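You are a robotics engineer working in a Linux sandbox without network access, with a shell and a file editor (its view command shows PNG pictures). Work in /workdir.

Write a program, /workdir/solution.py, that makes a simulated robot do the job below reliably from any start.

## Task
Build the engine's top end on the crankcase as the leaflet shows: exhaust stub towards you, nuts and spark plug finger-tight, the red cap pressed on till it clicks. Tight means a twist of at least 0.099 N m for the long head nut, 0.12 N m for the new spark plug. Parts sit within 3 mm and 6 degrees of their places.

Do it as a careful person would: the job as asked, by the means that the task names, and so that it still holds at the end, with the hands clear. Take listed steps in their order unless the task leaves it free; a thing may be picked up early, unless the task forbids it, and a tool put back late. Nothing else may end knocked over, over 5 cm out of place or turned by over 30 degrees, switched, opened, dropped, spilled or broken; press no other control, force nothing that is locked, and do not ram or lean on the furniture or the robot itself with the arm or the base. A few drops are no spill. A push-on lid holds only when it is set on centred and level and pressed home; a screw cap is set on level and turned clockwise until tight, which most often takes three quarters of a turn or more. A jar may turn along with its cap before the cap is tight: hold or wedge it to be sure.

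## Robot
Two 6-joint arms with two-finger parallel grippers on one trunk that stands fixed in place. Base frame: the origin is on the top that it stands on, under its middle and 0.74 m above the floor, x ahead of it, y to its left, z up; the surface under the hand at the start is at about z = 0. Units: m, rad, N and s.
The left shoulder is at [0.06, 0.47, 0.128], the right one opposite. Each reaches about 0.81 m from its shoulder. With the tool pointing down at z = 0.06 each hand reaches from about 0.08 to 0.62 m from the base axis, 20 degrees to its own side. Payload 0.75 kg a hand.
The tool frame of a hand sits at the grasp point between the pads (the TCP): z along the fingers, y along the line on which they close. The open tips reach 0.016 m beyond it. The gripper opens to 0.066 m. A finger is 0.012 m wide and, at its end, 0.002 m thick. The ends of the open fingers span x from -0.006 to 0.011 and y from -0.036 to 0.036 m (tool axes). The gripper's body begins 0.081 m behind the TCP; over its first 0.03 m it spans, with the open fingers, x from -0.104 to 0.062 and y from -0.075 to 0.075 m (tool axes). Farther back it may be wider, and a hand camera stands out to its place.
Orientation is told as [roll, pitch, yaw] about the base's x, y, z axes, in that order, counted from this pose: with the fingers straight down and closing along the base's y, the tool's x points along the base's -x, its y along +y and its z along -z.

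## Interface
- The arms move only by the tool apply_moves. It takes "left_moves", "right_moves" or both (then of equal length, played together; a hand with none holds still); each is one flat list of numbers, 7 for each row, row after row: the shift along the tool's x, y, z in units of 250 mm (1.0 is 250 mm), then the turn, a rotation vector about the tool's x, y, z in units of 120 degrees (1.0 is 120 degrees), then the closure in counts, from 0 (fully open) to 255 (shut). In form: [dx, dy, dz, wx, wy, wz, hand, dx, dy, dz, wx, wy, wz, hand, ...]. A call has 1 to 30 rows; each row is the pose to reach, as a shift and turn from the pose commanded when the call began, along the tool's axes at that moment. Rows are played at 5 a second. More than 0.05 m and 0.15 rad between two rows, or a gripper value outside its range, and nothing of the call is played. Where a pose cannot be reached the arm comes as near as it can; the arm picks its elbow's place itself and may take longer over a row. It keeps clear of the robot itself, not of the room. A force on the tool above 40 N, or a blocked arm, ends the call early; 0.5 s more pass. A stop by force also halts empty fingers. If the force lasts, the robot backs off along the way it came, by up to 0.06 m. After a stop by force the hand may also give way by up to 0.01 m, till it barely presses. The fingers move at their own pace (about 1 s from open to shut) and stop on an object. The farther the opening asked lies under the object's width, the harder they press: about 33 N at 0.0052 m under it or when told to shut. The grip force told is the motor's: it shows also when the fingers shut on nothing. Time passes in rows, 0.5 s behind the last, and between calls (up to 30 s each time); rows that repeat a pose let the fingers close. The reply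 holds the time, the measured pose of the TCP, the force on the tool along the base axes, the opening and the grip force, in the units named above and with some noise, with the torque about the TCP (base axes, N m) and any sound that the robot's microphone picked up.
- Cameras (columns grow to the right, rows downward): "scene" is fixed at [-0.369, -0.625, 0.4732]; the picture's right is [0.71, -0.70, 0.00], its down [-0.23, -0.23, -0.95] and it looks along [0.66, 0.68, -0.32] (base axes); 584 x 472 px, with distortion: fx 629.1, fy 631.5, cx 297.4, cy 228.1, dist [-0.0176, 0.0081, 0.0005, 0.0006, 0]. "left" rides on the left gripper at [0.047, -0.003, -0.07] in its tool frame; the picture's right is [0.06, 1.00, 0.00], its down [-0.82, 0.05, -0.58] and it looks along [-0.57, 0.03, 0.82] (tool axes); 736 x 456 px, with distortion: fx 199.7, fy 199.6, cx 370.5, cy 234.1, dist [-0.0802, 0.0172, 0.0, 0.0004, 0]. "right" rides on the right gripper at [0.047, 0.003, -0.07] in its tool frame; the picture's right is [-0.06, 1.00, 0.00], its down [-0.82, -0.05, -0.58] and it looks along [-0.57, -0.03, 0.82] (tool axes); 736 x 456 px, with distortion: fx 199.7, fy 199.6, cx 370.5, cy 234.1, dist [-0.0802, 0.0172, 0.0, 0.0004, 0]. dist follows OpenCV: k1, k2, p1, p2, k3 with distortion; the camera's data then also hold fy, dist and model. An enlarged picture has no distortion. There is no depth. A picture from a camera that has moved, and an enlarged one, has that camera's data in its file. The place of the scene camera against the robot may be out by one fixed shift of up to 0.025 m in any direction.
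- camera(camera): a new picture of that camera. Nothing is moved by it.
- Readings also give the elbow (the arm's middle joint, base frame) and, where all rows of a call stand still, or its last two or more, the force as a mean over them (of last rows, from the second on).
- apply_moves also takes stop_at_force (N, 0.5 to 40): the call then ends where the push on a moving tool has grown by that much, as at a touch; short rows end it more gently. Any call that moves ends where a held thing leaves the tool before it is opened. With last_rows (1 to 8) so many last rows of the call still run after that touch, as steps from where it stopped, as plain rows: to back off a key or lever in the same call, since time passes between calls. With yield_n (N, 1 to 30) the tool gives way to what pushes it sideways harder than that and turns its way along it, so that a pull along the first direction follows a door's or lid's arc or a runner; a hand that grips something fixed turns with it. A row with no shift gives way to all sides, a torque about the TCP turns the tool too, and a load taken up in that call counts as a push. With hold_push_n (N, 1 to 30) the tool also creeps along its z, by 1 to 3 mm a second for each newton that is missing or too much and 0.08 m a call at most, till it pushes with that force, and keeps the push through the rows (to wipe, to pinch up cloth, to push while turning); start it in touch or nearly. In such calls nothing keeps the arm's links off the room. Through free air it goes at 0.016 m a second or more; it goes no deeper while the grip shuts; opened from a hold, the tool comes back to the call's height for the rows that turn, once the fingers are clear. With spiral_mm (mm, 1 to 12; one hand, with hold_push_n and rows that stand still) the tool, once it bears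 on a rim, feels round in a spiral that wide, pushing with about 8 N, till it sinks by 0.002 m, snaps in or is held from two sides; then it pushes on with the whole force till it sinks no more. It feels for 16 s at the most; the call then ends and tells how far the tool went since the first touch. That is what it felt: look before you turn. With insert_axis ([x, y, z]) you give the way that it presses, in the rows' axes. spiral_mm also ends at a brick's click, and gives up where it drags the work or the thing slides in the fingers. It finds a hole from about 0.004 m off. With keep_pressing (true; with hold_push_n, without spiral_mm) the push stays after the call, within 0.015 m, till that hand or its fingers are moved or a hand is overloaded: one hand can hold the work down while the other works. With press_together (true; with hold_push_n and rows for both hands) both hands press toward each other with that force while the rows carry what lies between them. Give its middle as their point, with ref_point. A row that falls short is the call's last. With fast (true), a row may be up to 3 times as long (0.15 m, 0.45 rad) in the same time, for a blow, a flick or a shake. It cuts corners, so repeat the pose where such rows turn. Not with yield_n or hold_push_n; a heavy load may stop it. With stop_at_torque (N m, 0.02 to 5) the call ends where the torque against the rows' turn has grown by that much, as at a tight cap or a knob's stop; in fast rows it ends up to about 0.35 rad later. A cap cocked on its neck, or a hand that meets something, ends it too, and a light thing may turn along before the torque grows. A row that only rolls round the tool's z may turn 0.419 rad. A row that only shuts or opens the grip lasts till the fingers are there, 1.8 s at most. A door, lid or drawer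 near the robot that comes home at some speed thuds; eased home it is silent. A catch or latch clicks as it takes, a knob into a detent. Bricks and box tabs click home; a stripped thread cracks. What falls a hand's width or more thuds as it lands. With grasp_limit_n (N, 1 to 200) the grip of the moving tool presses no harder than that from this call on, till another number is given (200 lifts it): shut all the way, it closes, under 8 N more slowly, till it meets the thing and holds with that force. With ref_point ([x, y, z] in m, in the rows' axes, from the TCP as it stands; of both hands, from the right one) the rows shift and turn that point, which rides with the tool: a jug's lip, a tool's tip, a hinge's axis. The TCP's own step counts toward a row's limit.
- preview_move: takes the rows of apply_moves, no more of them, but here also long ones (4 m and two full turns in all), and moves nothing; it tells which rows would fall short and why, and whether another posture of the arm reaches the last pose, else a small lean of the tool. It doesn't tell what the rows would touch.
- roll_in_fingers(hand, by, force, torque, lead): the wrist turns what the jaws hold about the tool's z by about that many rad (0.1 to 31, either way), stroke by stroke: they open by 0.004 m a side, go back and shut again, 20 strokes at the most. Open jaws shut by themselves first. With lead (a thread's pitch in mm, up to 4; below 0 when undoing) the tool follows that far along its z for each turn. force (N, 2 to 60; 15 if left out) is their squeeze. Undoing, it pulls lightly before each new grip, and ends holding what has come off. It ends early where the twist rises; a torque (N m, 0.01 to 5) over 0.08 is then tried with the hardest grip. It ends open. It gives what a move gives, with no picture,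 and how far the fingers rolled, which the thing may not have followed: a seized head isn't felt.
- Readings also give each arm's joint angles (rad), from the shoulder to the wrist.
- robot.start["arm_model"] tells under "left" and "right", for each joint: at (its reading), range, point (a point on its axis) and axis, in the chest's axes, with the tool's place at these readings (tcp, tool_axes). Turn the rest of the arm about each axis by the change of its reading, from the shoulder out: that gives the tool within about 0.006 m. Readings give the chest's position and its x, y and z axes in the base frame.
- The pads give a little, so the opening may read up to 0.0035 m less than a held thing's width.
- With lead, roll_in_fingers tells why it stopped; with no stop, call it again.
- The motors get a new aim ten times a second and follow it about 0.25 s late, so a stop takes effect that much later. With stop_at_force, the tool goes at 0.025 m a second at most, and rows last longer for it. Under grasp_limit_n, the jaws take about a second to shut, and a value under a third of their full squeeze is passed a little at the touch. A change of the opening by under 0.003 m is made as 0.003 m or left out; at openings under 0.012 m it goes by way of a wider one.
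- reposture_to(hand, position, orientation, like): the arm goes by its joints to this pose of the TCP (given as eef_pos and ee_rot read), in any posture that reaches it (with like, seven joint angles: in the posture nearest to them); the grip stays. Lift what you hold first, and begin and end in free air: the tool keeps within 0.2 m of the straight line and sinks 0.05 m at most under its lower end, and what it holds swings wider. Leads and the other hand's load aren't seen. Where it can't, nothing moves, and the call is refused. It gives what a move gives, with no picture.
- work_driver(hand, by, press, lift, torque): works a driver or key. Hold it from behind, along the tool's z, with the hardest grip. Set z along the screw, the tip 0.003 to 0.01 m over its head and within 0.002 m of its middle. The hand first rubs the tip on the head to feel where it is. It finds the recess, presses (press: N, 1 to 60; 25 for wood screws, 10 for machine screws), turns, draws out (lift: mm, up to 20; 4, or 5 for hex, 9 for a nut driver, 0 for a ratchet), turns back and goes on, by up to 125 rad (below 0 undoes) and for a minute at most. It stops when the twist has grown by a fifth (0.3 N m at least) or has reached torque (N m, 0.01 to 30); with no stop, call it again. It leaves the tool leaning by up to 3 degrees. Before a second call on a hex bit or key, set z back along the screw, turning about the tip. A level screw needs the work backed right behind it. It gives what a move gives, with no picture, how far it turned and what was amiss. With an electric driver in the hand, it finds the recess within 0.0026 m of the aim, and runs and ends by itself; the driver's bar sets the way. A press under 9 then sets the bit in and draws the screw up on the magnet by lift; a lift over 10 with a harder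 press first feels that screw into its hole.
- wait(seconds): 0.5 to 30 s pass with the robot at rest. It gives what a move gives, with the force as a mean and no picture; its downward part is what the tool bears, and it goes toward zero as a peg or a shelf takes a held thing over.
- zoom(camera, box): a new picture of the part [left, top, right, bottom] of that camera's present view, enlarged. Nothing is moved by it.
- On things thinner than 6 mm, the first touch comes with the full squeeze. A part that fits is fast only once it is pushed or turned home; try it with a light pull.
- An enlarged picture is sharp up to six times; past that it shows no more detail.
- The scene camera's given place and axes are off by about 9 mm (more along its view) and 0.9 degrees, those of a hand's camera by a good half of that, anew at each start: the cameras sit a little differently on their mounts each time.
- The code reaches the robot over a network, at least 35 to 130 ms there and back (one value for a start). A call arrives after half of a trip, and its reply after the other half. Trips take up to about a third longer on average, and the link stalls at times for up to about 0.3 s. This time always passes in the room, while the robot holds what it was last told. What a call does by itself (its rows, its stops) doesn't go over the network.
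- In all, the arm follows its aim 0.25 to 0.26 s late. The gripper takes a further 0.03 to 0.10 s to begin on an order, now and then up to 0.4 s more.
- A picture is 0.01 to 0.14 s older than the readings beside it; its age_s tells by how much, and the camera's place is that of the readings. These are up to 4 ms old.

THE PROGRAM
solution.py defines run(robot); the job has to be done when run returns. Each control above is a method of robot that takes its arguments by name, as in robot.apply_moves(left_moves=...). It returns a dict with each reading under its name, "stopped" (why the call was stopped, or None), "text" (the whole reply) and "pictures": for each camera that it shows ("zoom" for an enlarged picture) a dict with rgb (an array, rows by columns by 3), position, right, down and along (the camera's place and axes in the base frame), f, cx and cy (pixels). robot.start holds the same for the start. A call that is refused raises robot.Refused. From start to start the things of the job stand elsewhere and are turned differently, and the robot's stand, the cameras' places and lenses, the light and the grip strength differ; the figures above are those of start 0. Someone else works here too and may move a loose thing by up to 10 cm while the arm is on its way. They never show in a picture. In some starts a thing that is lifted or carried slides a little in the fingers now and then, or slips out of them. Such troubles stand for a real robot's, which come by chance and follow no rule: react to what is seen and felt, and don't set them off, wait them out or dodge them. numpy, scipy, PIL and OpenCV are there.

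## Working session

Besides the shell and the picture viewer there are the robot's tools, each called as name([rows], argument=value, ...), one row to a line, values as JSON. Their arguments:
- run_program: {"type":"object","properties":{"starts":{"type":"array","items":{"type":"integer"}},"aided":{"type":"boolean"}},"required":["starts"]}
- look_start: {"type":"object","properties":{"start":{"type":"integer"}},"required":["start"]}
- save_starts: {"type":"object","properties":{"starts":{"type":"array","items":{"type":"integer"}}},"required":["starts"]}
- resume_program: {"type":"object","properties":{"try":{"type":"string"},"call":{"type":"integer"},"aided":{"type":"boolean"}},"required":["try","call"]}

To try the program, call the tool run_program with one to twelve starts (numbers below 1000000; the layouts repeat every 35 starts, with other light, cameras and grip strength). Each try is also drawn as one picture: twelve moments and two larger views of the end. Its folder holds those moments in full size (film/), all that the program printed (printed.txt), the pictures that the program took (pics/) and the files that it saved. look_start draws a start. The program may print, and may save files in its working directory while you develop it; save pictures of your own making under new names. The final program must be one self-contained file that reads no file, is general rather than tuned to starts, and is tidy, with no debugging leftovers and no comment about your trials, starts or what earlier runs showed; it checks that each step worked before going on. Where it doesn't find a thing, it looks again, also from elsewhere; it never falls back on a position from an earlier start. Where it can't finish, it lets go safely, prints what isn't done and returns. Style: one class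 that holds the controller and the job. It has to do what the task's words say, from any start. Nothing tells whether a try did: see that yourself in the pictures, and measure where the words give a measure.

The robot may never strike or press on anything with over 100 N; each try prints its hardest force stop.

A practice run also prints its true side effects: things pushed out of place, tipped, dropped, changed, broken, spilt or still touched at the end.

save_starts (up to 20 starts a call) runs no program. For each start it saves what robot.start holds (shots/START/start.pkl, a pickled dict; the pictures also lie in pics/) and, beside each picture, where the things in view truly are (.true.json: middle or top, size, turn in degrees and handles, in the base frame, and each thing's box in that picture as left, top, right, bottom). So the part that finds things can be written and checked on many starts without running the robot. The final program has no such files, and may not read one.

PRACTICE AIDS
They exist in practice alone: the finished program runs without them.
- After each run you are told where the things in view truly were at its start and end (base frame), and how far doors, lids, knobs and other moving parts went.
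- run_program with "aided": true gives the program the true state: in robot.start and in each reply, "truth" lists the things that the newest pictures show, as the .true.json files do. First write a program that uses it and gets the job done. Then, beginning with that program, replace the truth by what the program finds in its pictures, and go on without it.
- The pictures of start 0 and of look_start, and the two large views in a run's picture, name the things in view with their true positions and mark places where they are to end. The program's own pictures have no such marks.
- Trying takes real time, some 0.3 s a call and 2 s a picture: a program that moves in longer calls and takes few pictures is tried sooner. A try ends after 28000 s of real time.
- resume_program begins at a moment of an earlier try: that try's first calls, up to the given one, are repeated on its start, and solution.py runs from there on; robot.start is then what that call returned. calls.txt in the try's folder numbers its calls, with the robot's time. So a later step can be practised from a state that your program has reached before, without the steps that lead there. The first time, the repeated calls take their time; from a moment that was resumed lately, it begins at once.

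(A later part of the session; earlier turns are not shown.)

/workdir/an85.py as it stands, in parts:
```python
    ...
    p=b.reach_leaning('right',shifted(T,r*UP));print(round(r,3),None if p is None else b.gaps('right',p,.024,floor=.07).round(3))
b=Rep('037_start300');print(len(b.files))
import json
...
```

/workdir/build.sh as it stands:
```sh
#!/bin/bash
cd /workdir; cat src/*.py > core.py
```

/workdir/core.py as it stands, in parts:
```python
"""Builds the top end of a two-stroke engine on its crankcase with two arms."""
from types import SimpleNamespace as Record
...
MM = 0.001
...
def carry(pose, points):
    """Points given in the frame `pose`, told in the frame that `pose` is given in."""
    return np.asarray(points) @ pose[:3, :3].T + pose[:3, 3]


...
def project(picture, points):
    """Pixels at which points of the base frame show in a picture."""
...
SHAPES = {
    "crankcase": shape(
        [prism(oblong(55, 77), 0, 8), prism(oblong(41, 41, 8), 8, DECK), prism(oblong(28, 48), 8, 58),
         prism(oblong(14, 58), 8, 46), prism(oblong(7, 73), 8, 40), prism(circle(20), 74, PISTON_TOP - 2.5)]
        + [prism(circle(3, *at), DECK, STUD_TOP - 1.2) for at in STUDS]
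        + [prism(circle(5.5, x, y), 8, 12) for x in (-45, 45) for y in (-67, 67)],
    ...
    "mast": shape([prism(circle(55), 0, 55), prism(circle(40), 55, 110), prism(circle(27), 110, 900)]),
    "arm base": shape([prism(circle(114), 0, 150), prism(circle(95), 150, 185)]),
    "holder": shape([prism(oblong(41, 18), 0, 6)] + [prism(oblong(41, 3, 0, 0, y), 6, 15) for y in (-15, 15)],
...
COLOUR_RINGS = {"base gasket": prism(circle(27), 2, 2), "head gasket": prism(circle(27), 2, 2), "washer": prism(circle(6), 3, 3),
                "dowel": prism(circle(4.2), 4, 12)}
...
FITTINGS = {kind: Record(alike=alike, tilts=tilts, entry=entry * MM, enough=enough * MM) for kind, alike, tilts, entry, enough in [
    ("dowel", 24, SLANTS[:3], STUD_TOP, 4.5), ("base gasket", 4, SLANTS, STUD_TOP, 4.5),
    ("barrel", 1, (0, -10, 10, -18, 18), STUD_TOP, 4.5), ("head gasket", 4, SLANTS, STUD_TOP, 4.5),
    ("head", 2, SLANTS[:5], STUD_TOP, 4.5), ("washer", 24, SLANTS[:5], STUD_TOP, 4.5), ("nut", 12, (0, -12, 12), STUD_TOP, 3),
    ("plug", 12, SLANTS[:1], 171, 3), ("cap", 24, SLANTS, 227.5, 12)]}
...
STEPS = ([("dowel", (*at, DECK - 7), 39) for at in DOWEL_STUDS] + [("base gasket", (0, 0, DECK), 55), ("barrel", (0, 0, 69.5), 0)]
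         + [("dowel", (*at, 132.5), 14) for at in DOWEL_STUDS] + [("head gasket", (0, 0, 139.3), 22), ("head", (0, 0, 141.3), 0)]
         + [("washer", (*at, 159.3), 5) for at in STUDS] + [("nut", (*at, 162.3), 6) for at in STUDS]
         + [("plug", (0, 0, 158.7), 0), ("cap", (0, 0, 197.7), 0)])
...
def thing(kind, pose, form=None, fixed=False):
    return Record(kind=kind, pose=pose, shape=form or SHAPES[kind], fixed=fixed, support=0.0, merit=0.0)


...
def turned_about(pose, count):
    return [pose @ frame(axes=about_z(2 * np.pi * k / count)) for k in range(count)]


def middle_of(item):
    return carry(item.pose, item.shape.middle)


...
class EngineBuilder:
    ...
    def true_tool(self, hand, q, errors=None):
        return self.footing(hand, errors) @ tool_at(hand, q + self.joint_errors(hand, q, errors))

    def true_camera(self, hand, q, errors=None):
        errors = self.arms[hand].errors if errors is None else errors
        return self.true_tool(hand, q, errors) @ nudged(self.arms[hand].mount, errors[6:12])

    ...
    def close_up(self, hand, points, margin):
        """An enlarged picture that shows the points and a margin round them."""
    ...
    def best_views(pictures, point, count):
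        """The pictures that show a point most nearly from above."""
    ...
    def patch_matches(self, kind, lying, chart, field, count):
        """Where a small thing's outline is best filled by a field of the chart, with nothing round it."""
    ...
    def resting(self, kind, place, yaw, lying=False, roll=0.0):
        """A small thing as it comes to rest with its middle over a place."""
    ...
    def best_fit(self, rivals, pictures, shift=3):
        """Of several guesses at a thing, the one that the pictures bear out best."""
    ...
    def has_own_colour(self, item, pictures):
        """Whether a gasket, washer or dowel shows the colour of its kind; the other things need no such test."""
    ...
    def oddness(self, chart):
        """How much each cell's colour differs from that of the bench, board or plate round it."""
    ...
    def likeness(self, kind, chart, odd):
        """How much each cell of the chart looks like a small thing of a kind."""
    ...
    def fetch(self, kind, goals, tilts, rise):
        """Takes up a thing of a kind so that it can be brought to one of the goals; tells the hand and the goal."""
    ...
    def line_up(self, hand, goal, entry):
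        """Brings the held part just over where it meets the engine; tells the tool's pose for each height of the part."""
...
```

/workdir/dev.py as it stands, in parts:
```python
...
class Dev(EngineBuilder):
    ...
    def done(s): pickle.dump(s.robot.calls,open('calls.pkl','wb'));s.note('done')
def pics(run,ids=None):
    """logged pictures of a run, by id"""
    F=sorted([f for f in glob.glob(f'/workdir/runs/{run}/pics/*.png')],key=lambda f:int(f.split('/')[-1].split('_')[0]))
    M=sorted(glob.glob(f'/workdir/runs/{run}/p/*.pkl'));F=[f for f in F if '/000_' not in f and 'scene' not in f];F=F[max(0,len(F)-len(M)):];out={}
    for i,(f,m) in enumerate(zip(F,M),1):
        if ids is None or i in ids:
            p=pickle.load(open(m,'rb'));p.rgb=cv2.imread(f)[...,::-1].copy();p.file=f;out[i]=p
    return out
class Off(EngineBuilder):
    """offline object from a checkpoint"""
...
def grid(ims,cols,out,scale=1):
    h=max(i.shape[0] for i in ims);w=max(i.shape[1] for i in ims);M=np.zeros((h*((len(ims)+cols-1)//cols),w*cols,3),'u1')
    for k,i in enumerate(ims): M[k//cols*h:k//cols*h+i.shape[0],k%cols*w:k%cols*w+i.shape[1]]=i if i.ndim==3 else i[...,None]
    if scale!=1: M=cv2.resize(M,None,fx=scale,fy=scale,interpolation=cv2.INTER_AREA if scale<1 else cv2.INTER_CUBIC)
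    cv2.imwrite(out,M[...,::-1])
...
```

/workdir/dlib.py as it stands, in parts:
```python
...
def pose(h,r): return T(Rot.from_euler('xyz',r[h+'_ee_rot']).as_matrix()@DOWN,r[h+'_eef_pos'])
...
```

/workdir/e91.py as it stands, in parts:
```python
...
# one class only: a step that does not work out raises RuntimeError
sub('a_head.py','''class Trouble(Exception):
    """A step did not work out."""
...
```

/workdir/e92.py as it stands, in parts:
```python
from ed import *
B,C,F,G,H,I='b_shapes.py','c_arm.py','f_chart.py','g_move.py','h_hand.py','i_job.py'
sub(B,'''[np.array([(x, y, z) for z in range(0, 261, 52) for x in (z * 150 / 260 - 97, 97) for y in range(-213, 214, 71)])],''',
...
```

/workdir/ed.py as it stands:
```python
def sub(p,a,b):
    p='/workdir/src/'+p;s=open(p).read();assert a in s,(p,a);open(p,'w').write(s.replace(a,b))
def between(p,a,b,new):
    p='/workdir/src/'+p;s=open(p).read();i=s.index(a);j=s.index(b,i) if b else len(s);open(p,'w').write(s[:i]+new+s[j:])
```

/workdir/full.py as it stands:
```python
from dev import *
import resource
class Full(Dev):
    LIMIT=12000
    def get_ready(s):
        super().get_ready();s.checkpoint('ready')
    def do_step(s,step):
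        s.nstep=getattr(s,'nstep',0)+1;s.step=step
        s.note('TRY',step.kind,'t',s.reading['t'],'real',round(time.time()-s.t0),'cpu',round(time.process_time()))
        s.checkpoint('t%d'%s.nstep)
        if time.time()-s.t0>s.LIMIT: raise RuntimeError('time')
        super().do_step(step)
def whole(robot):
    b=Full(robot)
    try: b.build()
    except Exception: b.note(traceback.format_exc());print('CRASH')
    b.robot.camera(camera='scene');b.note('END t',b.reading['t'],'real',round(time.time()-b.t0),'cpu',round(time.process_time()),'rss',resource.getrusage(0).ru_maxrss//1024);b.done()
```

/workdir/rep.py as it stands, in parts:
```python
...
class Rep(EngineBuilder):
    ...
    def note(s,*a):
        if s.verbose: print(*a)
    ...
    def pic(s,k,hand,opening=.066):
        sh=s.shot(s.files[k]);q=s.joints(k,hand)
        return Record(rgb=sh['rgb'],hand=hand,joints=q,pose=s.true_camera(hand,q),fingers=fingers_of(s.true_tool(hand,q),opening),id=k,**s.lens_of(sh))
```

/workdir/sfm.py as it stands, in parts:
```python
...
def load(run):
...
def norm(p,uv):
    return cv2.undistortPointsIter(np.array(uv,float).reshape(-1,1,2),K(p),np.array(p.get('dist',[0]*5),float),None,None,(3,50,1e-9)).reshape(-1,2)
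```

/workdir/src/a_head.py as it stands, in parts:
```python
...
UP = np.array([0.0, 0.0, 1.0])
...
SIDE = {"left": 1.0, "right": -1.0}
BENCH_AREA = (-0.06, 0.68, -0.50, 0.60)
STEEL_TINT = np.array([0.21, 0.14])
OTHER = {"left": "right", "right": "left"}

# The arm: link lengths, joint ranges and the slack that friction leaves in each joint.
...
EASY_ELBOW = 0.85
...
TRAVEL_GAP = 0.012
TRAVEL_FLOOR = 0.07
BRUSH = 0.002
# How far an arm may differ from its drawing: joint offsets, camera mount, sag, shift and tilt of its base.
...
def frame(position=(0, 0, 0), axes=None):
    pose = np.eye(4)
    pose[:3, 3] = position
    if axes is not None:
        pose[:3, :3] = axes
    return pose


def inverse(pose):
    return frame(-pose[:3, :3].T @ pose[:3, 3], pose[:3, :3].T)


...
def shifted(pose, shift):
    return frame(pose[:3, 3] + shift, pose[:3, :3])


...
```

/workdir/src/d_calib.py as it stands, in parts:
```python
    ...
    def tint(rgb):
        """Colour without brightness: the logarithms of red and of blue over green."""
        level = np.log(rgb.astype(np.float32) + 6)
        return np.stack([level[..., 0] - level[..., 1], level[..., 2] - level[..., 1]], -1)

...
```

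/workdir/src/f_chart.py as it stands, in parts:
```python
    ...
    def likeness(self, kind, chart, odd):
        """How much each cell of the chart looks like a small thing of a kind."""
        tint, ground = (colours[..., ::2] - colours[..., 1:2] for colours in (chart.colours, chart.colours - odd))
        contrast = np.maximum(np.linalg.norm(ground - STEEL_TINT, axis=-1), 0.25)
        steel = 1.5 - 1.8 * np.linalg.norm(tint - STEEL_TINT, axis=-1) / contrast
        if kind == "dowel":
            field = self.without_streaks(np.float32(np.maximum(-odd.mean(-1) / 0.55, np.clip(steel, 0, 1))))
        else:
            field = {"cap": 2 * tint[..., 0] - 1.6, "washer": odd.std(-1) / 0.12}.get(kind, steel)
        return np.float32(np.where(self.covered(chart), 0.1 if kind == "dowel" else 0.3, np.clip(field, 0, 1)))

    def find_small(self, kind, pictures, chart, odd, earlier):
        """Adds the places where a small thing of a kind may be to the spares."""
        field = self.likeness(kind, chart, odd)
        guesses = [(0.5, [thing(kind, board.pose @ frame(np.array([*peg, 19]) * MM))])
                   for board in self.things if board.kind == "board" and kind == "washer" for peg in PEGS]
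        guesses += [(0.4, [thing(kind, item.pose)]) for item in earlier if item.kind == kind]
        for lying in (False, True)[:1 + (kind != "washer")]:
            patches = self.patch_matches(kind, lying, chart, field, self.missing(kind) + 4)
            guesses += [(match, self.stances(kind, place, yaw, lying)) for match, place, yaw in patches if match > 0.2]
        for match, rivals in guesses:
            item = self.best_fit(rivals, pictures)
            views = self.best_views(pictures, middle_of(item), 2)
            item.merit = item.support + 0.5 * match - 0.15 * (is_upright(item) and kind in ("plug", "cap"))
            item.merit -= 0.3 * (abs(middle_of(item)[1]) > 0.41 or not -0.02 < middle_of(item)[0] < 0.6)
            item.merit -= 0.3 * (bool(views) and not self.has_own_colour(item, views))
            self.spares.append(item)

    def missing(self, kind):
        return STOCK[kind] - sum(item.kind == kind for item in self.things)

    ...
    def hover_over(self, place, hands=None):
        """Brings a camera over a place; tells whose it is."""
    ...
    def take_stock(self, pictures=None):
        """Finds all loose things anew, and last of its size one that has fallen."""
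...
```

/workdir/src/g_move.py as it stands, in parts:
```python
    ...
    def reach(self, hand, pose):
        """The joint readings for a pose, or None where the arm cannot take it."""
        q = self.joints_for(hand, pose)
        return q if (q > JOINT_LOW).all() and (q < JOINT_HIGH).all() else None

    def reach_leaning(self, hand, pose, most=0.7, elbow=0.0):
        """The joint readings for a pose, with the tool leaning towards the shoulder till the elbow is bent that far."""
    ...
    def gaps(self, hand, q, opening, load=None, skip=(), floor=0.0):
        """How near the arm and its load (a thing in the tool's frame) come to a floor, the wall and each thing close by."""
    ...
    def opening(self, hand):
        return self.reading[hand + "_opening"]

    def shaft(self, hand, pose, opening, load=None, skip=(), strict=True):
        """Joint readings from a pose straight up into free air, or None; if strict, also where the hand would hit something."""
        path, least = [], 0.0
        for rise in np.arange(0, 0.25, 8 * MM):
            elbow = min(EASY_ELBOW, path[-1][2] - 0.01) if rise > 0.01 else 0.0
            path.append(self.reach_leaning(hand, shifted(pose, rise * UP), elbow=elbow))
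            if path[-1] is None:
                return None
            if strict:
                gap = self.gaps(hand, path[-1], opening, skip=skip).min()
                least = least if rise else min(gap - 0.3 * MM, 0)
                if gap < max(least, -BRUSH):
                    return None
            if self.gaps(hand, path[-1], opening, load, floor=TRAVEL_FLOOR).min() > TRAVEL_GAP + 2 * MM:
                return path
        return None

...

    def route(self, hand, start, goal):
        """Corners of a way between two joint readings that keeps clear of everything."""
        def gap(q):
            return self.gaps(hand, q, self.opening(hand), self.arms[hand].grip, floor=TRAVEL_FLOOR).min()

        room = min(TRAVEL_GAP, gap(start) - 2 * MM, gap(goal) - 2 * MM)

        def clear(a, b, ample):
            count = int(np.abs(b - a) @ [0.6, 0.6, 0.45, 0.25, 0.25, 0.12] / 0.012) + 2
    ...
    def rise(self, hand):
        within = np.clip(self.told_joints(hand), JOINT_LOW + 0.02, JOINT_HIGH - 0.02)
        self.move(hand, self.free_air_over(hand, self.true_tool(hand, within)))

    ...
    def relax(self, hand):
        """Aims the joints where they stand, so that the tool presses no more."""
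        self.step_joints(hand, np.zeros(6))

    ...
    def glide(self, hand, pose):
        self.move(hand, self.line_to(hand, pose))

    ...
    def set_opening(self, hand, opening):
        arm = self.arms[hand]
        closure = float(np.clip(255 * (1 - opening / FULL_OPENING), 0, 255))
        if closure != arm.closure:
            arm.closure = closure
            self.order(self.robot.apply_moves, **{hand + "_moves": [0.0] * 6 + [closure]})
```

```bash
cd /workdir && cat > an86.py <<'E'
from rep import *
b=Rep('037_start300')
P=[b.pic(k,'left' if k<753 else 'right') for k in range(744,762)]
b.things=[t for t in b.things if t.kind in('mast','arm base','leaflet','crankcase','board','holder')]
chart=b.chart(P,1*MM,9*MM,[i for i in b.things if i.kind!='board']);odd=b.oddness(chart);F=b.likeness('washer',chart,odd)
i,j=np.rint((np.array([.343,-.195])-chart.grid[0,0,:2])/MM).astype(int);s=np.s_[i-50:i+50,j-70:j+50]
up=lambda a:cv2.resize(np.uint8(np.clip(a,0,255)),None,fx=4,fy=4,interpolation=cv2.INTER_NEAREST)
p=P[13];u=project(p,np.array([.343,-.195,.012])).astype(int)
grid([cv2.resize(p.rgb[max(u[1]-100,0):u[1]+100,max(u[0]-120,0):u[0]+120],None,fx=2,fy=2),up(128+odd[s]*250),up(F[s]*255)],3,'v/a.png')
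print([(round(float(m),2),pl.round(3)) for m,pl,_ in b.patch_matches('washer',False,chart,F,10)])
print(odd[i-8:i+9:2,j].round(2))
w=b.resting('washer',[.343,-.195],0);b.verbose=True;w=b.best_fit([w],P);print(w.support,w.pose[:3,3]);b.has_own_colour(w,b.best_views(P,middle_of(w),2))
E
python an86.py
```

```text
[(0.52, array([ 0.265, -0.445])), (0.52, array([ 0.172, -0.227])), (0.52, array([0.25 , 0.016])), (0.48, array([ 0.376, -0.45 ])), (0.46, array([ 0.272, -0.101])), (0.46, array([0.343, 0.017])), (0.44, array([0.628, 0.553])), (0.44, array([ 0.362, -0.018])), (0.43, array([ 0.133, -0.21 ])), (0.42, array([ 0.343, -0.083]))]
[[-0.08 -0.08 -0.07]
 [-0.14 -0.12 -0.19]
 [ 0.02  0.08  0.04]
 [-0.08 -0.04 -0.09]
 [-0.26 -0.26 -0.31]
 [-0.27 -0.25 -0.3 ]
 [-0.07 -0.02 -0.05]
 [-0.05  0.   -0.03]
 [-0.04 -0.01 -0.04]]
0.5092773224258375 [ 0.3442 -0.1981  0.0088]
colour washer [0.55 0.74] 0.38
```

View /workdir/v/a.png

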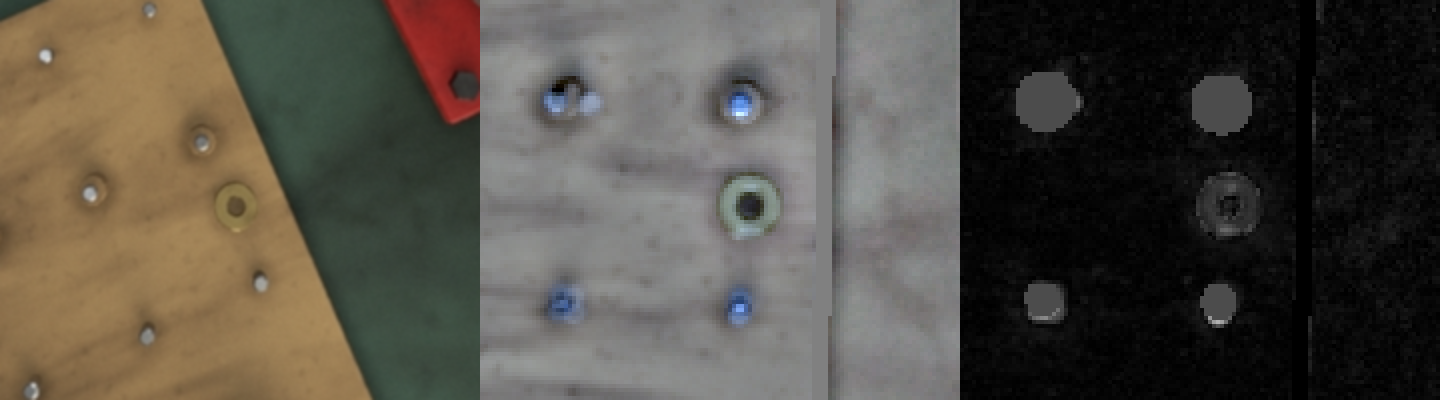

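```bash
cd /workdir && cat > an87.py <<'E'
from dev import *
for run in ['036_start214','036_start218','036_start225','036_start232','036_start234','036_start235','036_start236','036_start238','036_start239','036_start241']:
    b=Off(run,'ready');P=list(pics(run,range(31,49)).values())
    for p in P: p.pose=b.true_camera(p.hand,p.joints)
    chart=b.chart(P,1*MM,20*MM,[i for i in b.things if i.kind in('crankcase','barrel','leaflet','mast')]);odd=b.oddness(chart)
    ix=lambda X:tuple(np.rint((X[:,:2]-chart.grid[0,0,:2])/MM).astype(int).T)
    T=lambda c:np.median(c[...,::2]-c[...,1:2],0).round(2)
    W=np.concatenate([carry(t.pose,COLOUR_RINGS['washer']*MM) for t in b.things if t.kind=='washer'])
    bo=[t for t in b.things if t.kind=='board'][0];B=carry(bo.pose,np.array([(x,y,0) for x in range(-90,91,7) for y in range(-75,76,7)])*MM)
    print(run,'brass',T(chart.colours[ix(W)]),'wood',T(chart.colours[ix(B)]),'odd brass',np.percentile(odd[ix(W)].std(-1),[25,50,75]).round(3),'odd wood',np.percentile(odd[ix(B)].std(-1),[50,75,90]).round(3))
E
python an87.py; cat > an88.py <<'E'
import pickle,glob,re,numpy as np
for d in sorted(glob.glob('runs/03[0-6]_start*')):
    try: L=open(d+'/log.txt').read().split('\n')
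    except Exception: continue
    out=[]
    for i,l in enumerate(L):
        m=re.search(r'\[(\d+) p(\d+)\] TROUBLE the (.*) slipped',l)
        if m:
            prev=[x.split('] ')[1].split()[0] for x in L[max(0,i-3):i] if '] ' in x]
            nxt=[re.sub(r'.*TROUBLE ','',x)[:30] for x in L[i+1:i+150] if 'TROUBLE' in x][:2]
            out.append(f"{m.group(3)}@{m.group(1)} after {prev[-1]} {nxt if nxt else ''}")
    if out: print(d[5:],' | '.join(out))
E
python an88.py
```

```text
036_start214 brass [ 0.35 -0.25] wood [ 0.47 -0.24] odd brass [0.031 0.04  0.063] odd wood [0.003 0.006 0.013]
036_start218 brass [ 0.32 -0.26] wood [ 0.45 -0.23] odd brass [0.027 0.047 0.108] odd wood [0.003 0.006 0.011]
036_start225 brass [ 0.37 -0.24] wood [ 0.46 -0.24] odd brass [0.029 0.036 0.1  ] odd wood [0.004 0.009 0.018]
036_start232 brass [ 0.34 -0.25] wood [ 0.46 -0.23] odd brass [0.04  0.046 0.086] odd wood [0.004 0.006 0.012]
036_start234 brass [ 0.37 -0.3 ] wood [ 0.46 -0.23] odd brass [0.027 0.028 0.031] odd wood [0.005 0.009 0.026]
036_start235 brass [ 0.33 -0.2 ] wood [ 0.45 -0.23] odd brass [0.031 0.048 0.125] odd wood [0.004 0.006 0.012]
036_start236 brass [ 0.36 -0.27] wood [ 0.44 -0.23] odd brass [0.024 0.026 0.033] odd wood [0.003 0.006 0.012]
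036_start238 brass [ 0.34 -0.28] wood [ 0.46 -0.23] odd brass [0.029 0.04  0.073] odd wood [0.005 0.008 0.016]
036_start239 brass [ 0.34 -0.29] wood [ 0.44 -0.22] odd brass [0.029 0.032 0.045] odd wood [0.003 0.006 0.01 ]
036_start241 brass [ 0.37 -0.31] wood [ 0.45 -0.24] odd brass [0.027 0.029 0.031] odd wood [0.004 0.006 0.015]
031_start15 washer@569 after stopped 
031_start30 base gasket@250 after stopped 
031_start43 plug@283 after stopped ['the barrel is no longer where ']
031_start54 base gasket@266 after stopped ['the base gasket slipped out of'] | base gasket@342 after stopped 
031_start77 head@501 after stopped 
034_start153 washer@867 after lowered 
034_start156 head@452 after stopped 
035_start179 head gasket@451 after stopped ['the head slipped out of the fi', 'the head does not go on'] | head@480 after stopped ['the head does not go on']
036_start214 washer@642 after stopped 
036_start225 washer@938 after closed ['the washer is not in its place']
036_start232 head gasket@423 after stopped ['the head gasket hangs on a dow', 'the head gasket hangs on a dow']
036_start236 washer@663 after stopped 
```

```bash
cd /workdir && cat res.py && ls -la --time-style=full-iso runs/037_start3{00,13}/film.png runs/037_start290/solution.py && grep -E "CHECKPOINT|STEP (8|9|12) " runs/036_start235/log.txt | sed -n 9,14p
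```

```text
from full import *
def resume(robot,state,order,check=()):
    """order: step indices to do; check: steps whose part is believed to be on"""
    b=Full(robot,state);b.wall=[carry(t.pose,t.shape.points)[:,0].max()-.02 for t in b.things if t.kind=='leaflet'][0]
    b.note('resumed',[(h,(b.told_joints(h)-joints_at(h,b.arms[h].aim)).round(3)) for h in SIDE])
    try:
        for h in SIDE: b.relax(h)
        for k in order:
            kind,seat,clear=STEPS[k];step=Record(kind=kind,seat=np.array(seat)*MM,clear=clear*MM,part=None)
            if k in check: step.part=min((t for t in b.things if t.fixed and t.kind==kind),key=lambda t:np.linalg.norm(t.pose[:3,3]-carry(b.engine.pose,step.seat)))
            b.note('==== STEP',k,kind);b.persist(b.do_step,step)
    except Exception: b.note(traceback.format_exc());print('CRASH')
    b.robot.camera(camera='scene');b.note('END t',b.reading['t']);b.done()
-rw-r--r-- 1 agent agent  128150 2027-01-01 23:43:49.099185250 +0000 runs/037_start290/solution.py
-rw-r--r-- 1 agent agent 1322779 1970-01-01 00:00:00.000000000 +0000 runs/037_start300/film.png
-rw-r--r-- 1 agent agent 1429090 1970-01-01 00:00:00.000000000 +0000 runs/037_start313/film.png
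[448 p136] CHECKPOINT t8 call 448
[478 p145] CHECKPOINT t9 call 478
[506 p154] ==== STEP 8 washer
[506 p154] CHECKPOINT t10 call 506
[540 p165] ==== STEP 9 washer
[540 p165] CHECKPOINT t11 call 540
```

```bash
cd /workdir && cat > e93.py <<'E'
from ed import *
between('g_move.py','    def shaft(','    def route(','''    def room_at(self, hand, q, opening, load):
        """How far an arm and its load stay from everything, and above the height for travelling."""
        return self.gaps(hand, q, opening, load, floor=TRAVEL_FLOOR).min()

    def way_up(self, hand, pose, opening, load):
        """Joint readings from a pose straight up, each with the room there, as far as free air or the arm's reach."""
        elbow = 0.0
        for rise in np.arange(0, 0.25, 8 * MM):
            q = self.reach_leaning(hand, shifted(pose, rise * UP), elbow=elbow * (rise > 0.01))
            if q is None:
                return
            room, elbow = self.room_at(hand, q, opening, load), min(EASY_ELBOW, q[2] - 0.01)
            yield q, room
            if room > FREE_AIR:
                return

    def shaft(self, hand, pose, opening, load=None, skip=(), strict=True):
        """Joint readings from a pose straight up into free air, or None; if strict, also where the hand would hit something."""
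        path, least = [], 0.0
        for q, room in self.way_up(hand, pose, opening, load):
            if strict:
                gap = self.gaps(hand, q, opening, skip=skip).min()
                least = least if path else min(gap - 0.3 * MM, 0)
                if gap < max(least, -BRUSH):
                    return None
            path.append(q)
            if room > FREE_AIR:
                return path
        return None

    def free_air_over(self, hand, pose, least=FREE_AIR / 2):
        """Joint readings from a pose straight up into free air or, failing that, to the roomiest place on the way."""
        way = list(self.way_up(hand, pose, self.opening(hand), self.arms[hand].grip))
        rooms = [room for _, room in way]
        if not way or max(rooms) < least:
            raise RuntimeError(f"the {hand} arm has no way up from a place")
        return [q for q, _ in way[:np.argmax(rooms) + 1]]

''')
sub('g_move.py','''            return self.gaps(hand, q, self.opening(hand), self.arms[hand].grip, floor=TRAVEL_FLOOR).min()

        room =''','''            return self.room_at(hand, q, self.opening(hand), self.arms[hand].grip)

        room =''')
sub('g_move.py','self.free_air_over(hand, self.true_tool(hand, within)))','self.free_air_over(hand, self.true_tool(hand, within), -np.inf))')
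sub('a_head.py','TRAVEL_FLOOR = 0.07\n','FREE_AIR = 0.014\nTRAVEL_FLOOR = 0.07\n')
sub('a_head.py','STEEL_TINT = np.array([0.21, 0.14])\n','STEEL_TINT = np.array([0.21, 0.14])\nWOOD_TINT = np.array([0.45, -0.23])\n')
sub('f_chart.py','''        else:
            field = {"cap": 2 * tint[..., 0] - 1.6, "washer": odd.std(-1) / 0.12}.get(kind, steel)
''','''        elif kind == "washer":
            field = odd.std(-1) / np.where(np.linalg.norm(ground - WOOD_TINT, axis=-1) < 0.15, 0.03, 0.12)
        else:
            field = 2 * tint[..., 0] - 1.6 if kind == "cap" else steel
''')
E
PYTHONPATH=. python e93.py && ./build.sh && python an86.py | head -1
sed -i 's/step=Record(kind=kind,seat=np.array(seat)\*MM,clear=clear\*MM,part=None)/step=Record(kind=kind,seat=np.array(seat)*MM,clear=clear*MM,part=None,nudges=0,torque=0.,done=False)/; s/    b=Full(robot,state);b.wall/    b=cls(robot,state);b.troubles=(RuntimeError,ValueError,cv2.error,robot.Refused);b.wall/; s/def resume(robot,state,order,check=()):/def resume(robot,state,order,check=(),cls=Full):/' res.py
cat > drop.py <<'E'
"""dev experiment: washers let go over the head on purpose"""
from full import *
import re
def drops(robot,state,seed):
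    b=Full(robot,state);b.troubles=(RuntimeError,ValueError,cv2.error,robot.Refused);rng=np.random.default_rng(seed)
    try:
        for h in SIDE: b.relax(h)
        for k in range(8,12):
            kind,seat,clear=STEPS[k];seat=np.array(seat)*MM;f=FITTINGS[kind];height=seat[2]+clear*MM
            goals=turned_about(b.engine.pose@frame([*seat[:2],height]),f.alike)
            hand,goal=b.fetch(kind,goals,f.tilts,f.entry+3*MM-height);goal=inverse(b.engine.pose)@goal
            tool_for=b.line_up(hand,goal,f.entry);a=rng.uniform(0,6.3);r=rng.choice([3,5,8,15,25])*MM;z=rng.choice([4,8,20])*MM
            b.glide(hand,tool_for(f.entry+z+2*MM));b.glide(hand,shifted(tool_for(f.entry+z),[r*np.cos(a),r*np.sin(a),0]))
            b.set_opening(hand,.026);arm=b.arms[hand];arm.held=arm.grip=None;b.rise(hand)
            hand=b.hover_over(b.engine.pose[:2,3]);b.close_up(hand,carry(b.engine.pose,SHAPES['head'].points+[0,0,.141]),10*MM)
            T=[(np.round(carry(inverse(b.engine.pose),t['centre'])*1e3).tolist(),t.get('tilt',0)) for t in robot.camera(camera=hand).get('truth',[]) if 'washer' in t['name']]
            b.robot.n+=1;b.note('DROP',k,round(r*1e3),round(a,1),z,[t for t in T if t[0][2]>25 or max(map(abs,t[0][:2]))<90])
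    except Exception: b.note(traceback.format_exc());print('CRASH')
    b.done()
E
cat > solution.py <<'E'
import sys, os, re
sys.path.insert(0, '/workdir')
from drop import drops
def run(robot):
    S = int(re.findall(r'start(\d+)', os.getcwd())[-1])
    drops(robot, '/workdir/runs/036_start%d/state_%s.pkl' % (S, {235: 't10', 238: 't10', 241: 't10', 234: 't10'}[S]), S)
E
for s in 235 238 241 234; do grep -A2 "STEP 8 " runs/036_start$s/log.txt | grep CHECK; done
```

```text
[(0.52, array([ 0.265, -0.445])), (0.52, array([ 0.172, -0.227])), (0.52, array([0.25 , 0.016])), (0.48, array([ 0.376, -0.45 ])), (0.47, array([ 0.344, -0.198])), (0.46, array([ 0.272, -0.101])), (0.46, array([0.343, 0.017])), (0.44, array([0.628, 0.553])), (0.44, array([ 0.362, -0.018])), (0.43, array([ 0.133, -0.21 ]))]
[506 p154] CHECKPOINT t10 call 506
[519 p156] CHECKPOINT t10 call 519
[536 p156] CHECKPOINT t10 call 536
[568 p143] CHECKPOINT t10 call 568
```

```bash
cd /workdir && PYTHONPATH=. python - <<'E'
from ed import *
sub('f_chart.py','field, self.missing(kind) + 4)','field, self.missing(kind) + 4 + 10 * (kind == "washer"))')
E
./build.sh; cat > an89.py <<'E'
from rep import *
b=Rep('037_start300');base=[t for t in b.things if t.fixed]+[t for t in b.things if t.kind=='holder']
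for t in base: t.fixed=True
base+=[thing(k,b.engine.pose@frame(np.array(s)*MM),fixed=True) for k,s,_ in STEPS[:11]]
for first in (744,721,698):
    P=[b.pic(k,'left' if k<first+9 else 'right') for k in range(first,first+18)]
    b.things=base[:];b.take_stock(P)
    print([(any(t is o for o in b.things),round(t.merit,2),middle_of(t).round(3).tolist()) for t in sorted(b.things+b.spares,key=lambda t:-t.merit) if t.kind=='washer' and not t.fixed][:7])
E
python an89.py
```

```text
[(True, 0.75, [0.344, -0.198, 0.01]), (False, 0.55, [0.32, -0.335, 0.021]), (False, 0.53, [0.319, -0.2, 0.02]), (False, 0.48, [0.259, -0.103, 0.009]), (False, 0.47, [0.318, -0.243, 0.02]), (False, 0.47, [0.315, -0.289, 0.02]), (False, 0.39, [0.259, 0.038, 0.01])]
[(True, 0.76, [0.344, -0.198, 0.01]), (False, 0.52, [0.314, -0.33, 0.02]), (False, 0.51, [0.318, -0.288, 0.02]), (False, 0.48, [0.319, -0.2, 0.02]), (False, 0.46, [0.316, -0.241, 0.021]), (False, 0.3, [0.345, -0.065, 0.01]), (False, 0.28, [0.369, -0.444, 0.002])]
[(True, 0.8, [0.344, -0.198, 0.01]), (False, 0.52, [0.317, -0.332, 0.02]), (False, 0.5, [0.317, -0.242, 0.021]), (False, 0.47, [0.323, -0.203, 0.021]), (False, 0.46, [0.316, -0.289, 0.021]), (False, 0.44, [0.349, 0.003, 0.01]), (False, 0.32, [0.264, 0.037, 0.009])]
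```

resume_program(try="036_start235", call=506, aided=true)

```text
start 235: the program ran to its end; ended at 959 s after 137 calls; force stops 1, the hardest at 40 N; side effects: none; picture: runs/038_start235/film.png
truly, at the start (base frame, m): grey base gasket middle [0.276, 0.421, 0.016], turned -110.0 degrees; copper head gasket middle [0.392, 0.422, 0.016], turned -117.0 degrees; black cylinder barrel middle [0.386, 0.226, 0.035], turned 35.0 degrees; finned cylinder head middle [0.206, 0.296, 0.015], turned -88.0 degrees; hollow dowel middle [0.433, 0.087, 0.007], turned 137.0 degrees; thick washer middle [0.258, -0.012, 0.021], turned -90.0 degrees; hollow dowel middle [0.131, 0.009, 0.007], turned -150.0 degrees; thick washer middle [0.258, -0.056, 0.021], turned -90.0 degrees; hollow dowel middle [0.371, 0.076, 0.007], turned 85.0 degrees; thick washer middle [0.258, -0.1, 0.021], turned -90.0 degrees; hollow dowel middle [0.122, 0.067, 0.007], turned -108.0 degrees; thick washer middle [0.258, -0.144, 0.021], turned -90.0 degrees; long head nut middle [0.438, -0.057, 0.007], turned -73.0 degrees; long head nut middle [0.197, -0.214, 0.007], turned -62.0 degrees; long head nut middle [0.447, -0.121, 0.007], turned -165.0 degrees; long head nut middle [0.096, -0.086, 0.007], turned -129.0 degrees
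truly, at the end (base frame, m): grey base gasket middle [0.246, 0.12, 0.069], turned 90.0 degrees; black cylinder barrel middle [0.23, 0.12, 0.105], turned -90.0 degrees; finned cylinder head middle [0.245, 0.121, 0.156], turned -90.0 degrees; hollow dowel middle [0.217, 0.148, 0.139], turned -158.0 degrees; thick washer middle [0.428, 0.102, 0.007], turned 160.0 degrees; thick washer middle [0.23, 0.097, 0.16], turned 172.0 degrees; thick washer middle [0.233, 0.31, 0.007], turned 131.0 degrees; hollow dowel middle [0.273, 0.092, 0.14], turned -81.0 degrees; thick washer middle [0.197, 0.133, 0.01], turned -129.0 degrees; long head nut middle [0.438, -0.057, 0.007], turned -73.0 degrees; long head nut middle [0.197, -0.214, 0.007], turned -62.0 degrees; long head nut middle [0.447, -0.121, 0.007], turned -165.0 degrees; long head nut middle [0.096, -0.086, 0.007], turned -129.0 degrees; new spark plug middle [0.324, 0.048, 0.01], turned -149.0 degrees; red plug cap middle [0.445, 0.023, 0.01], turned 95.0 degrees; flange nut middle [0.245, -0.52, 0.093], turned -90.0 degrees
```

```bash
cd /workdir; grep -E "DROP|Error" runs/038_start235/log.txt
```

```text
[546 p9] DROP 8 25 3.1 0.004 [([-48.0, 17.0, 10.0], 0)]
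[579 p18] DROP 9 15 0.4 0.004 [([-48.0, 17.0, 10.0], 0)]
[608 p27] DROP 10 5 5.6 0.008 [([-48.0, 17.0, 10.0], 0)]
[643 p36] DROP 11 5 5.3 0.008 [([-15.0, -20.0, 160.0], 176), ([-48.0, 17.0, 10.0], 0)]
```

resume_program(try="036_start238", call=519, aided=true)

```text
start 238: the program ran to its end; ended at 950 s after 130 calls; force stops 4, the hardest at 40 N; side effects: none; picture: runs/039_start238/film.png
truly, at the start (base frame, m): grey base gasket middle [0.197, 0.337, 0.016], turned -89.0 degrees; copper head gasket middle [0.378, 0.338, 0.016], turned -94.0 degrees; black cylinder barrel middle [0.386, 0.119, 0.035], turned 29.0 degrees; finned cylinder head middle [0.247, 0.202, 0.015], turned 73.0 degrees; hollow dowel middle [0.377, -0.188, 0.016], turned 10.0 degrees; thick washer middle [0.258, -0.112, 0.021], turned -90.0 degrees; hollow dowel middle [0.097, -0.228, 0.007], turned 47.0 degrees; thick washer middle [0.258, -0.156, 0.021], turned -90.0 degrees; hollow dowel middle [0.474, -0.232, 0.007], turned 65.0 degrees; thick washer middle [0.258, -0.2, 0.021], turned -90.0 degrees; thick washer middle [0.258, -0.244, 0.021], turned -90.0 degrees; long head nut middle [0.159, 0.014, 0.007], turned 175.0 degrees; long head nut middle [0.428, -0.126, 0.007], turned 152.0 degrees; long head nut middle [0.344, 0.016, 0.007], turned 167.0 degrees; long head nut middle [0.358, -0.25, 0.016], turned -46.0 degrees; new spark plug middle [0.382, -0.055, 0.01], turned -56.0 degrees
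truly, at the end (base frame, m): grey base gasket middle [0.246, 0.02, 0.069], turned 0.0 degrees; black cylinder barrel middle [0.23, 0.02, 0.105], turned -90.0 degrees; finned cylinder head middle [0.244, 0.021, 0.156], turned -90.0 degrees; thick washer middle [0.149, 0.093, 0.002], turned 122.0 degrees; thick washer middle [0.112, 0.126, 0.007], turned 122.0 degrees; hollow dowel middle [0.273, -0.008, 0.14], turned 19.0 degrees; thick washer middle [0.281, 0.035, 0.173], turned -111.0 degrees; thick washer middle [0.317, 0.032, 0.002], turned -77.0 degrees; long head nut middle [0.083, 0.12, 0.007], turned 29.0 degrees; long head nut middle [0.428, -0.126, 0.007], turned 152.0 degrees; long head nut middle [0.344, 0.016, 0.007], turned 167.0 degrees; long head nut middle [0.357, -0.251, 0.016], turned 141.0 degrees; new spark plug middle [0.382, -0.055, 0.01], turned -56.0 degrees; red plug cap middle [0.225, -0.077, 0.017], turned 104.0 degrees; flange nut middle [0.245, -0.62, 0.093], turned -90.0 degrees; blue shoe spring middle [0.247, -0.593, 0.059], turned 175.0 degrees
```

resume_program(try="036_start241", call=536, aided=true)

```text
start 241: the program ran to its end; ended at 909 s after 122 calls; force stops 2, the hardest at 40 N; side effects: none; picture: runs/040_start241/film.png
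truly, at the start (base frame, m): grey base gasket middle [0.153, 0.296, 0.016], turned -60.0 degrees; copper head gasket middle [0.411, 0.297, 0.016], turned -88.0 degrees; black cylinder barrel middle [0.174, 0.162, 0.035], turned 0.0 degrees; finned cylinder head middle [0.424, 0.079, 0.015], turned 33.0 degrees; hollow dowel middle [0.241, -0.103, 0.015], turned 109.0 degrees; thick washer middle [0.325, -0.167, 0.021], turned -89.0 degrees; hollow dowel middle [0.14, -0.05, 0.007], turned 5.0 degrees; thick washer middle [0.326, -0.211, 0.021], turned -89.0 degrees; hollow dowel middle [0.466, -0.346, 0.007], turned -128.0 degrees; thick washer middle [0.327, -0.255, 0.021], turned -89.0 degrees; hollow dowel middle [0.473, -0.049, 0.007], turned 171.0 degrees; thick washer middle [0.328, -0.299, 0.021], turned -89.0 degrees; long head nut middle [0.201, -0.025, 0.007], turned 124.0 degrees; long head nut middle [0.277, -0.237, 0.016], turned 176.0 degrees; long head nut middle [0.409, -0.038, 0.007], turned 55.0 degrees; long head nut middle [0.107, -0.269, 0.007], turned 102.0 degrees
truly, at the end (base frame, m): grey base gasket middle [0.295, -0.03, 0.069], turned 179.0 degrees; copper head gasket middle [0.295, -0.03, 0.14], turned 0.0 degrees; black cylinder barrel middle [0.28, -0.03, 0.105], turned -90.0 degrees; finned cylinder head middle [0.295, -0.029, 0.156], turned 90.0 degrees; hollow dowel middle [0.267, -0.002, 0.14], turned 79.0 degrees; thick washer middle [0.306, 0.035, 0.01], turned -2.0 degrees; hollow dowel middle [0.323, -0.058, 0.069], turned -165.0 degrees; thick washer middle [0.283, -0.053, 0.16], turned -100.0 degrees; hollow dowel middle [0.323, -0.058, 0.139], turned -25.0 degrees; thick washer middle [0.508, -0.054, 0.002], turned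 -85.0 degrees; thick washer middle [0.255, 0.105, 0.002], turned 178.0 degrees; long head nut middle [0.201, -0.025, 0.007], turned 124.0 degrees; long head nut middle [0.277, -0.237, 0.016], turned 153.0 degrees; long head nut middle [0.409, -0.038, 0.007], turned 55.0 degrees; long head nut middle [0.107, -0.269, 0.007], turned 102.0 degrees; new spark plug middle [0.274, 0.082, 0.01], turned 77.0 degrees
```

```bash
cd /workdir; grep -E "DROP|Error" runs/039_start*/log.txt runs/040_start*/log.txt
```

```text
runs/039_start238/log.txt:[554 p9] DROP 8 5 2.6 0.02 []
runs/039_start238/log.txt:[588 p18] DROP 9 15 6.0 0.008 [([72.0, 10.0, 2.0], 0)]
runs/039_start238/log.txt:[619 p27] DROP 10 15 5.3 0.008 [([36.0, 13.0, 173.0], 0), ([72.0, 10.0, 2.0], 0)]
runs/039_start238/log.txt:[649 p36] DROP 11 5 4.1 0.008 [([36.0, 13.0, 173.0], 0), ([72.0, 10.0, 2.0], 0)]
runs/040_start241/log.txt:[572 p9] DROP 8 3 1.4 0.008 [([13.0, 63.0, 10.0], 180)]
runs/040_start241/log.txt:[600 p18] DROP 9 5 4.7 0.008 [([13.0, 63.0, 10.0], 180)]
runs/040_start241/log.txt:[630 p27] DROP 10 8 1.4 0.008 [([13.0, 63.0, 10.0], 180)]
runs/040_start241/log.txt:[658 p36] DROP 11 5 0.5 0.008 [([13.0, 63.0, 10.0], 180), ([-10.0, -25.0, 160.0], 180)]
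```

```bash
cd /workdir && cat > an90.py <<'E'
import pickle,glob,re,numpy as np
for r in ('038_start235','039_start238'):
    C=pickle.load(open(f'runs/{r}/calls.pkl','rb'));seen={}
    for c in C:
        for t in c['reply'].get('truth',[]):
            if 'washer' in t['name'] and .004<t['centre'][2]<.009: seen[tuple(np.round(t['centre'],3))]=t.get('tilt')
    print(r,[(tuple(map(float,k)),v) for k,v in seen.items()])
n={};big={}
for d in sorted(glob.glob('runs/03[0-6]_start*')):
    try: L=open(d+'/log.txt').read().split('\n')
    except Exception: continue
    held=False
    for l in L:
        if '] closed' in l: held=True;first=True
        if 'lowered' in l or 'pressed' in l or 'TROUBLE' in l or 'examine' in l: held=False
        m=re.search(r'\[(\d+) p\d+\] look (.*?) \[(.*?)\] \[(.*?)\]',l)
        if m and held:
            v=np.array(m.group(4).split(),float);k=m.group(2);n[k]=n.get(k,0)+first;first=False
            if np.linalg.norm(v[:3])>2.5: big.setdefault(k,[]).append((d[5:].replace('_start',':'),round(float(v[2]),1),round(float(np.linalg.norm(v[:2])),1)))
for k in n: print(k,n[k],len(big.get(k,[])),big.get(k,[])[:14])
E
python an90.py
```

```text
038_start235 [((0.448, 0.096, 0.008), 83), ((0.428, 0.102, 0.007), 90), ((0.245, 0.297, 0.008), 88), ((0.233, 0.31, 0.007), 90)]
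039_start238 [((0.112, 0.126, 0.007), 90)]
base gasket 46 0 []
head gasket 43 0 []
barrel 50 4 [('031:15', -6.9, 0.5), ('031:31', -2.7, 0.3), ('031:77', -7.8, 1.1), ('036:232', -5.6, 2.0)]
head 43 4 [('031:15', -3.5, 0.8), ('034:156', -3.8, 0.4), ('036:218', -3.5, 0.5), ('036:218', -3.4, 0.1)]
dowel 177 27 [('031:13', -2.7, 1.2), ('031:15', 2.7, 0.8), ('031:15', -1.5, 3.1), ('031:15', -6.0, 0.6), ('031:15', -2.3, 1.6), ('031:28', -3.0, 0.6), ('031:28', -2.8, 0.6), ('031:28', -1.9, 2.0), ('031:28', -3.0, 0.7), ('031:30', -3.0, 1.1), ('031:30', -2.3, 1.1), ('031:31', -2.1, 1.9), ('031:31', -2.2, 1.2), ('031:32', -1.9, 1.7)]
washer 169 15 [('031:28', -2.0, 1.7), ('031:28', -2.4, 1.3), ('031:32', -1.7, 1.9), ('031:43', -2.0, 1.9), ('031:77', -2.1, 1.7), ('031:77', -1.9, 1.7), ('034:149', -3.9, 0.4), ('034:153', 4.1, 0.0), ('034:164', 3.2, 0.3), ('034:164', -4.5, 0.3), ('034:166', 3.9, 0.4), ('034:168', -2.5, 0.6), ('034:168', 3.2, 0.2), ('036:218', -2.8, 0.4)]
nut 286 9 [('031:15', 3.4, 0.5), ('031:32', 2.4, 1.3), ('031:34', -5.4, 0.7), ('031:77', 2.9, 1.8), ('031:77', 2.5, 1.4), ('031:77', -2.4, 1.1), ('031:77', 3.3, 0.3), ('034:153', -2.4, 0.8), ('036:239', -3.0, 0.9)]
plug 64 1 [('036:232', 3.0, 0.6)]
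cap 40 9 [('031:34', -2.8, 1.2), ('031:34', -6.1, 0.6), ('031:43', 4.1, 0.8), ('031:77', -3.1, 0.4), ('035:186', -7.0, 0.1), ('035:187', -4.1, 0.8), ('035:189', -2.7, 1.1), ('035:193', -5.8, 0.8), ('036:214', -2.3, 1.2)]
```

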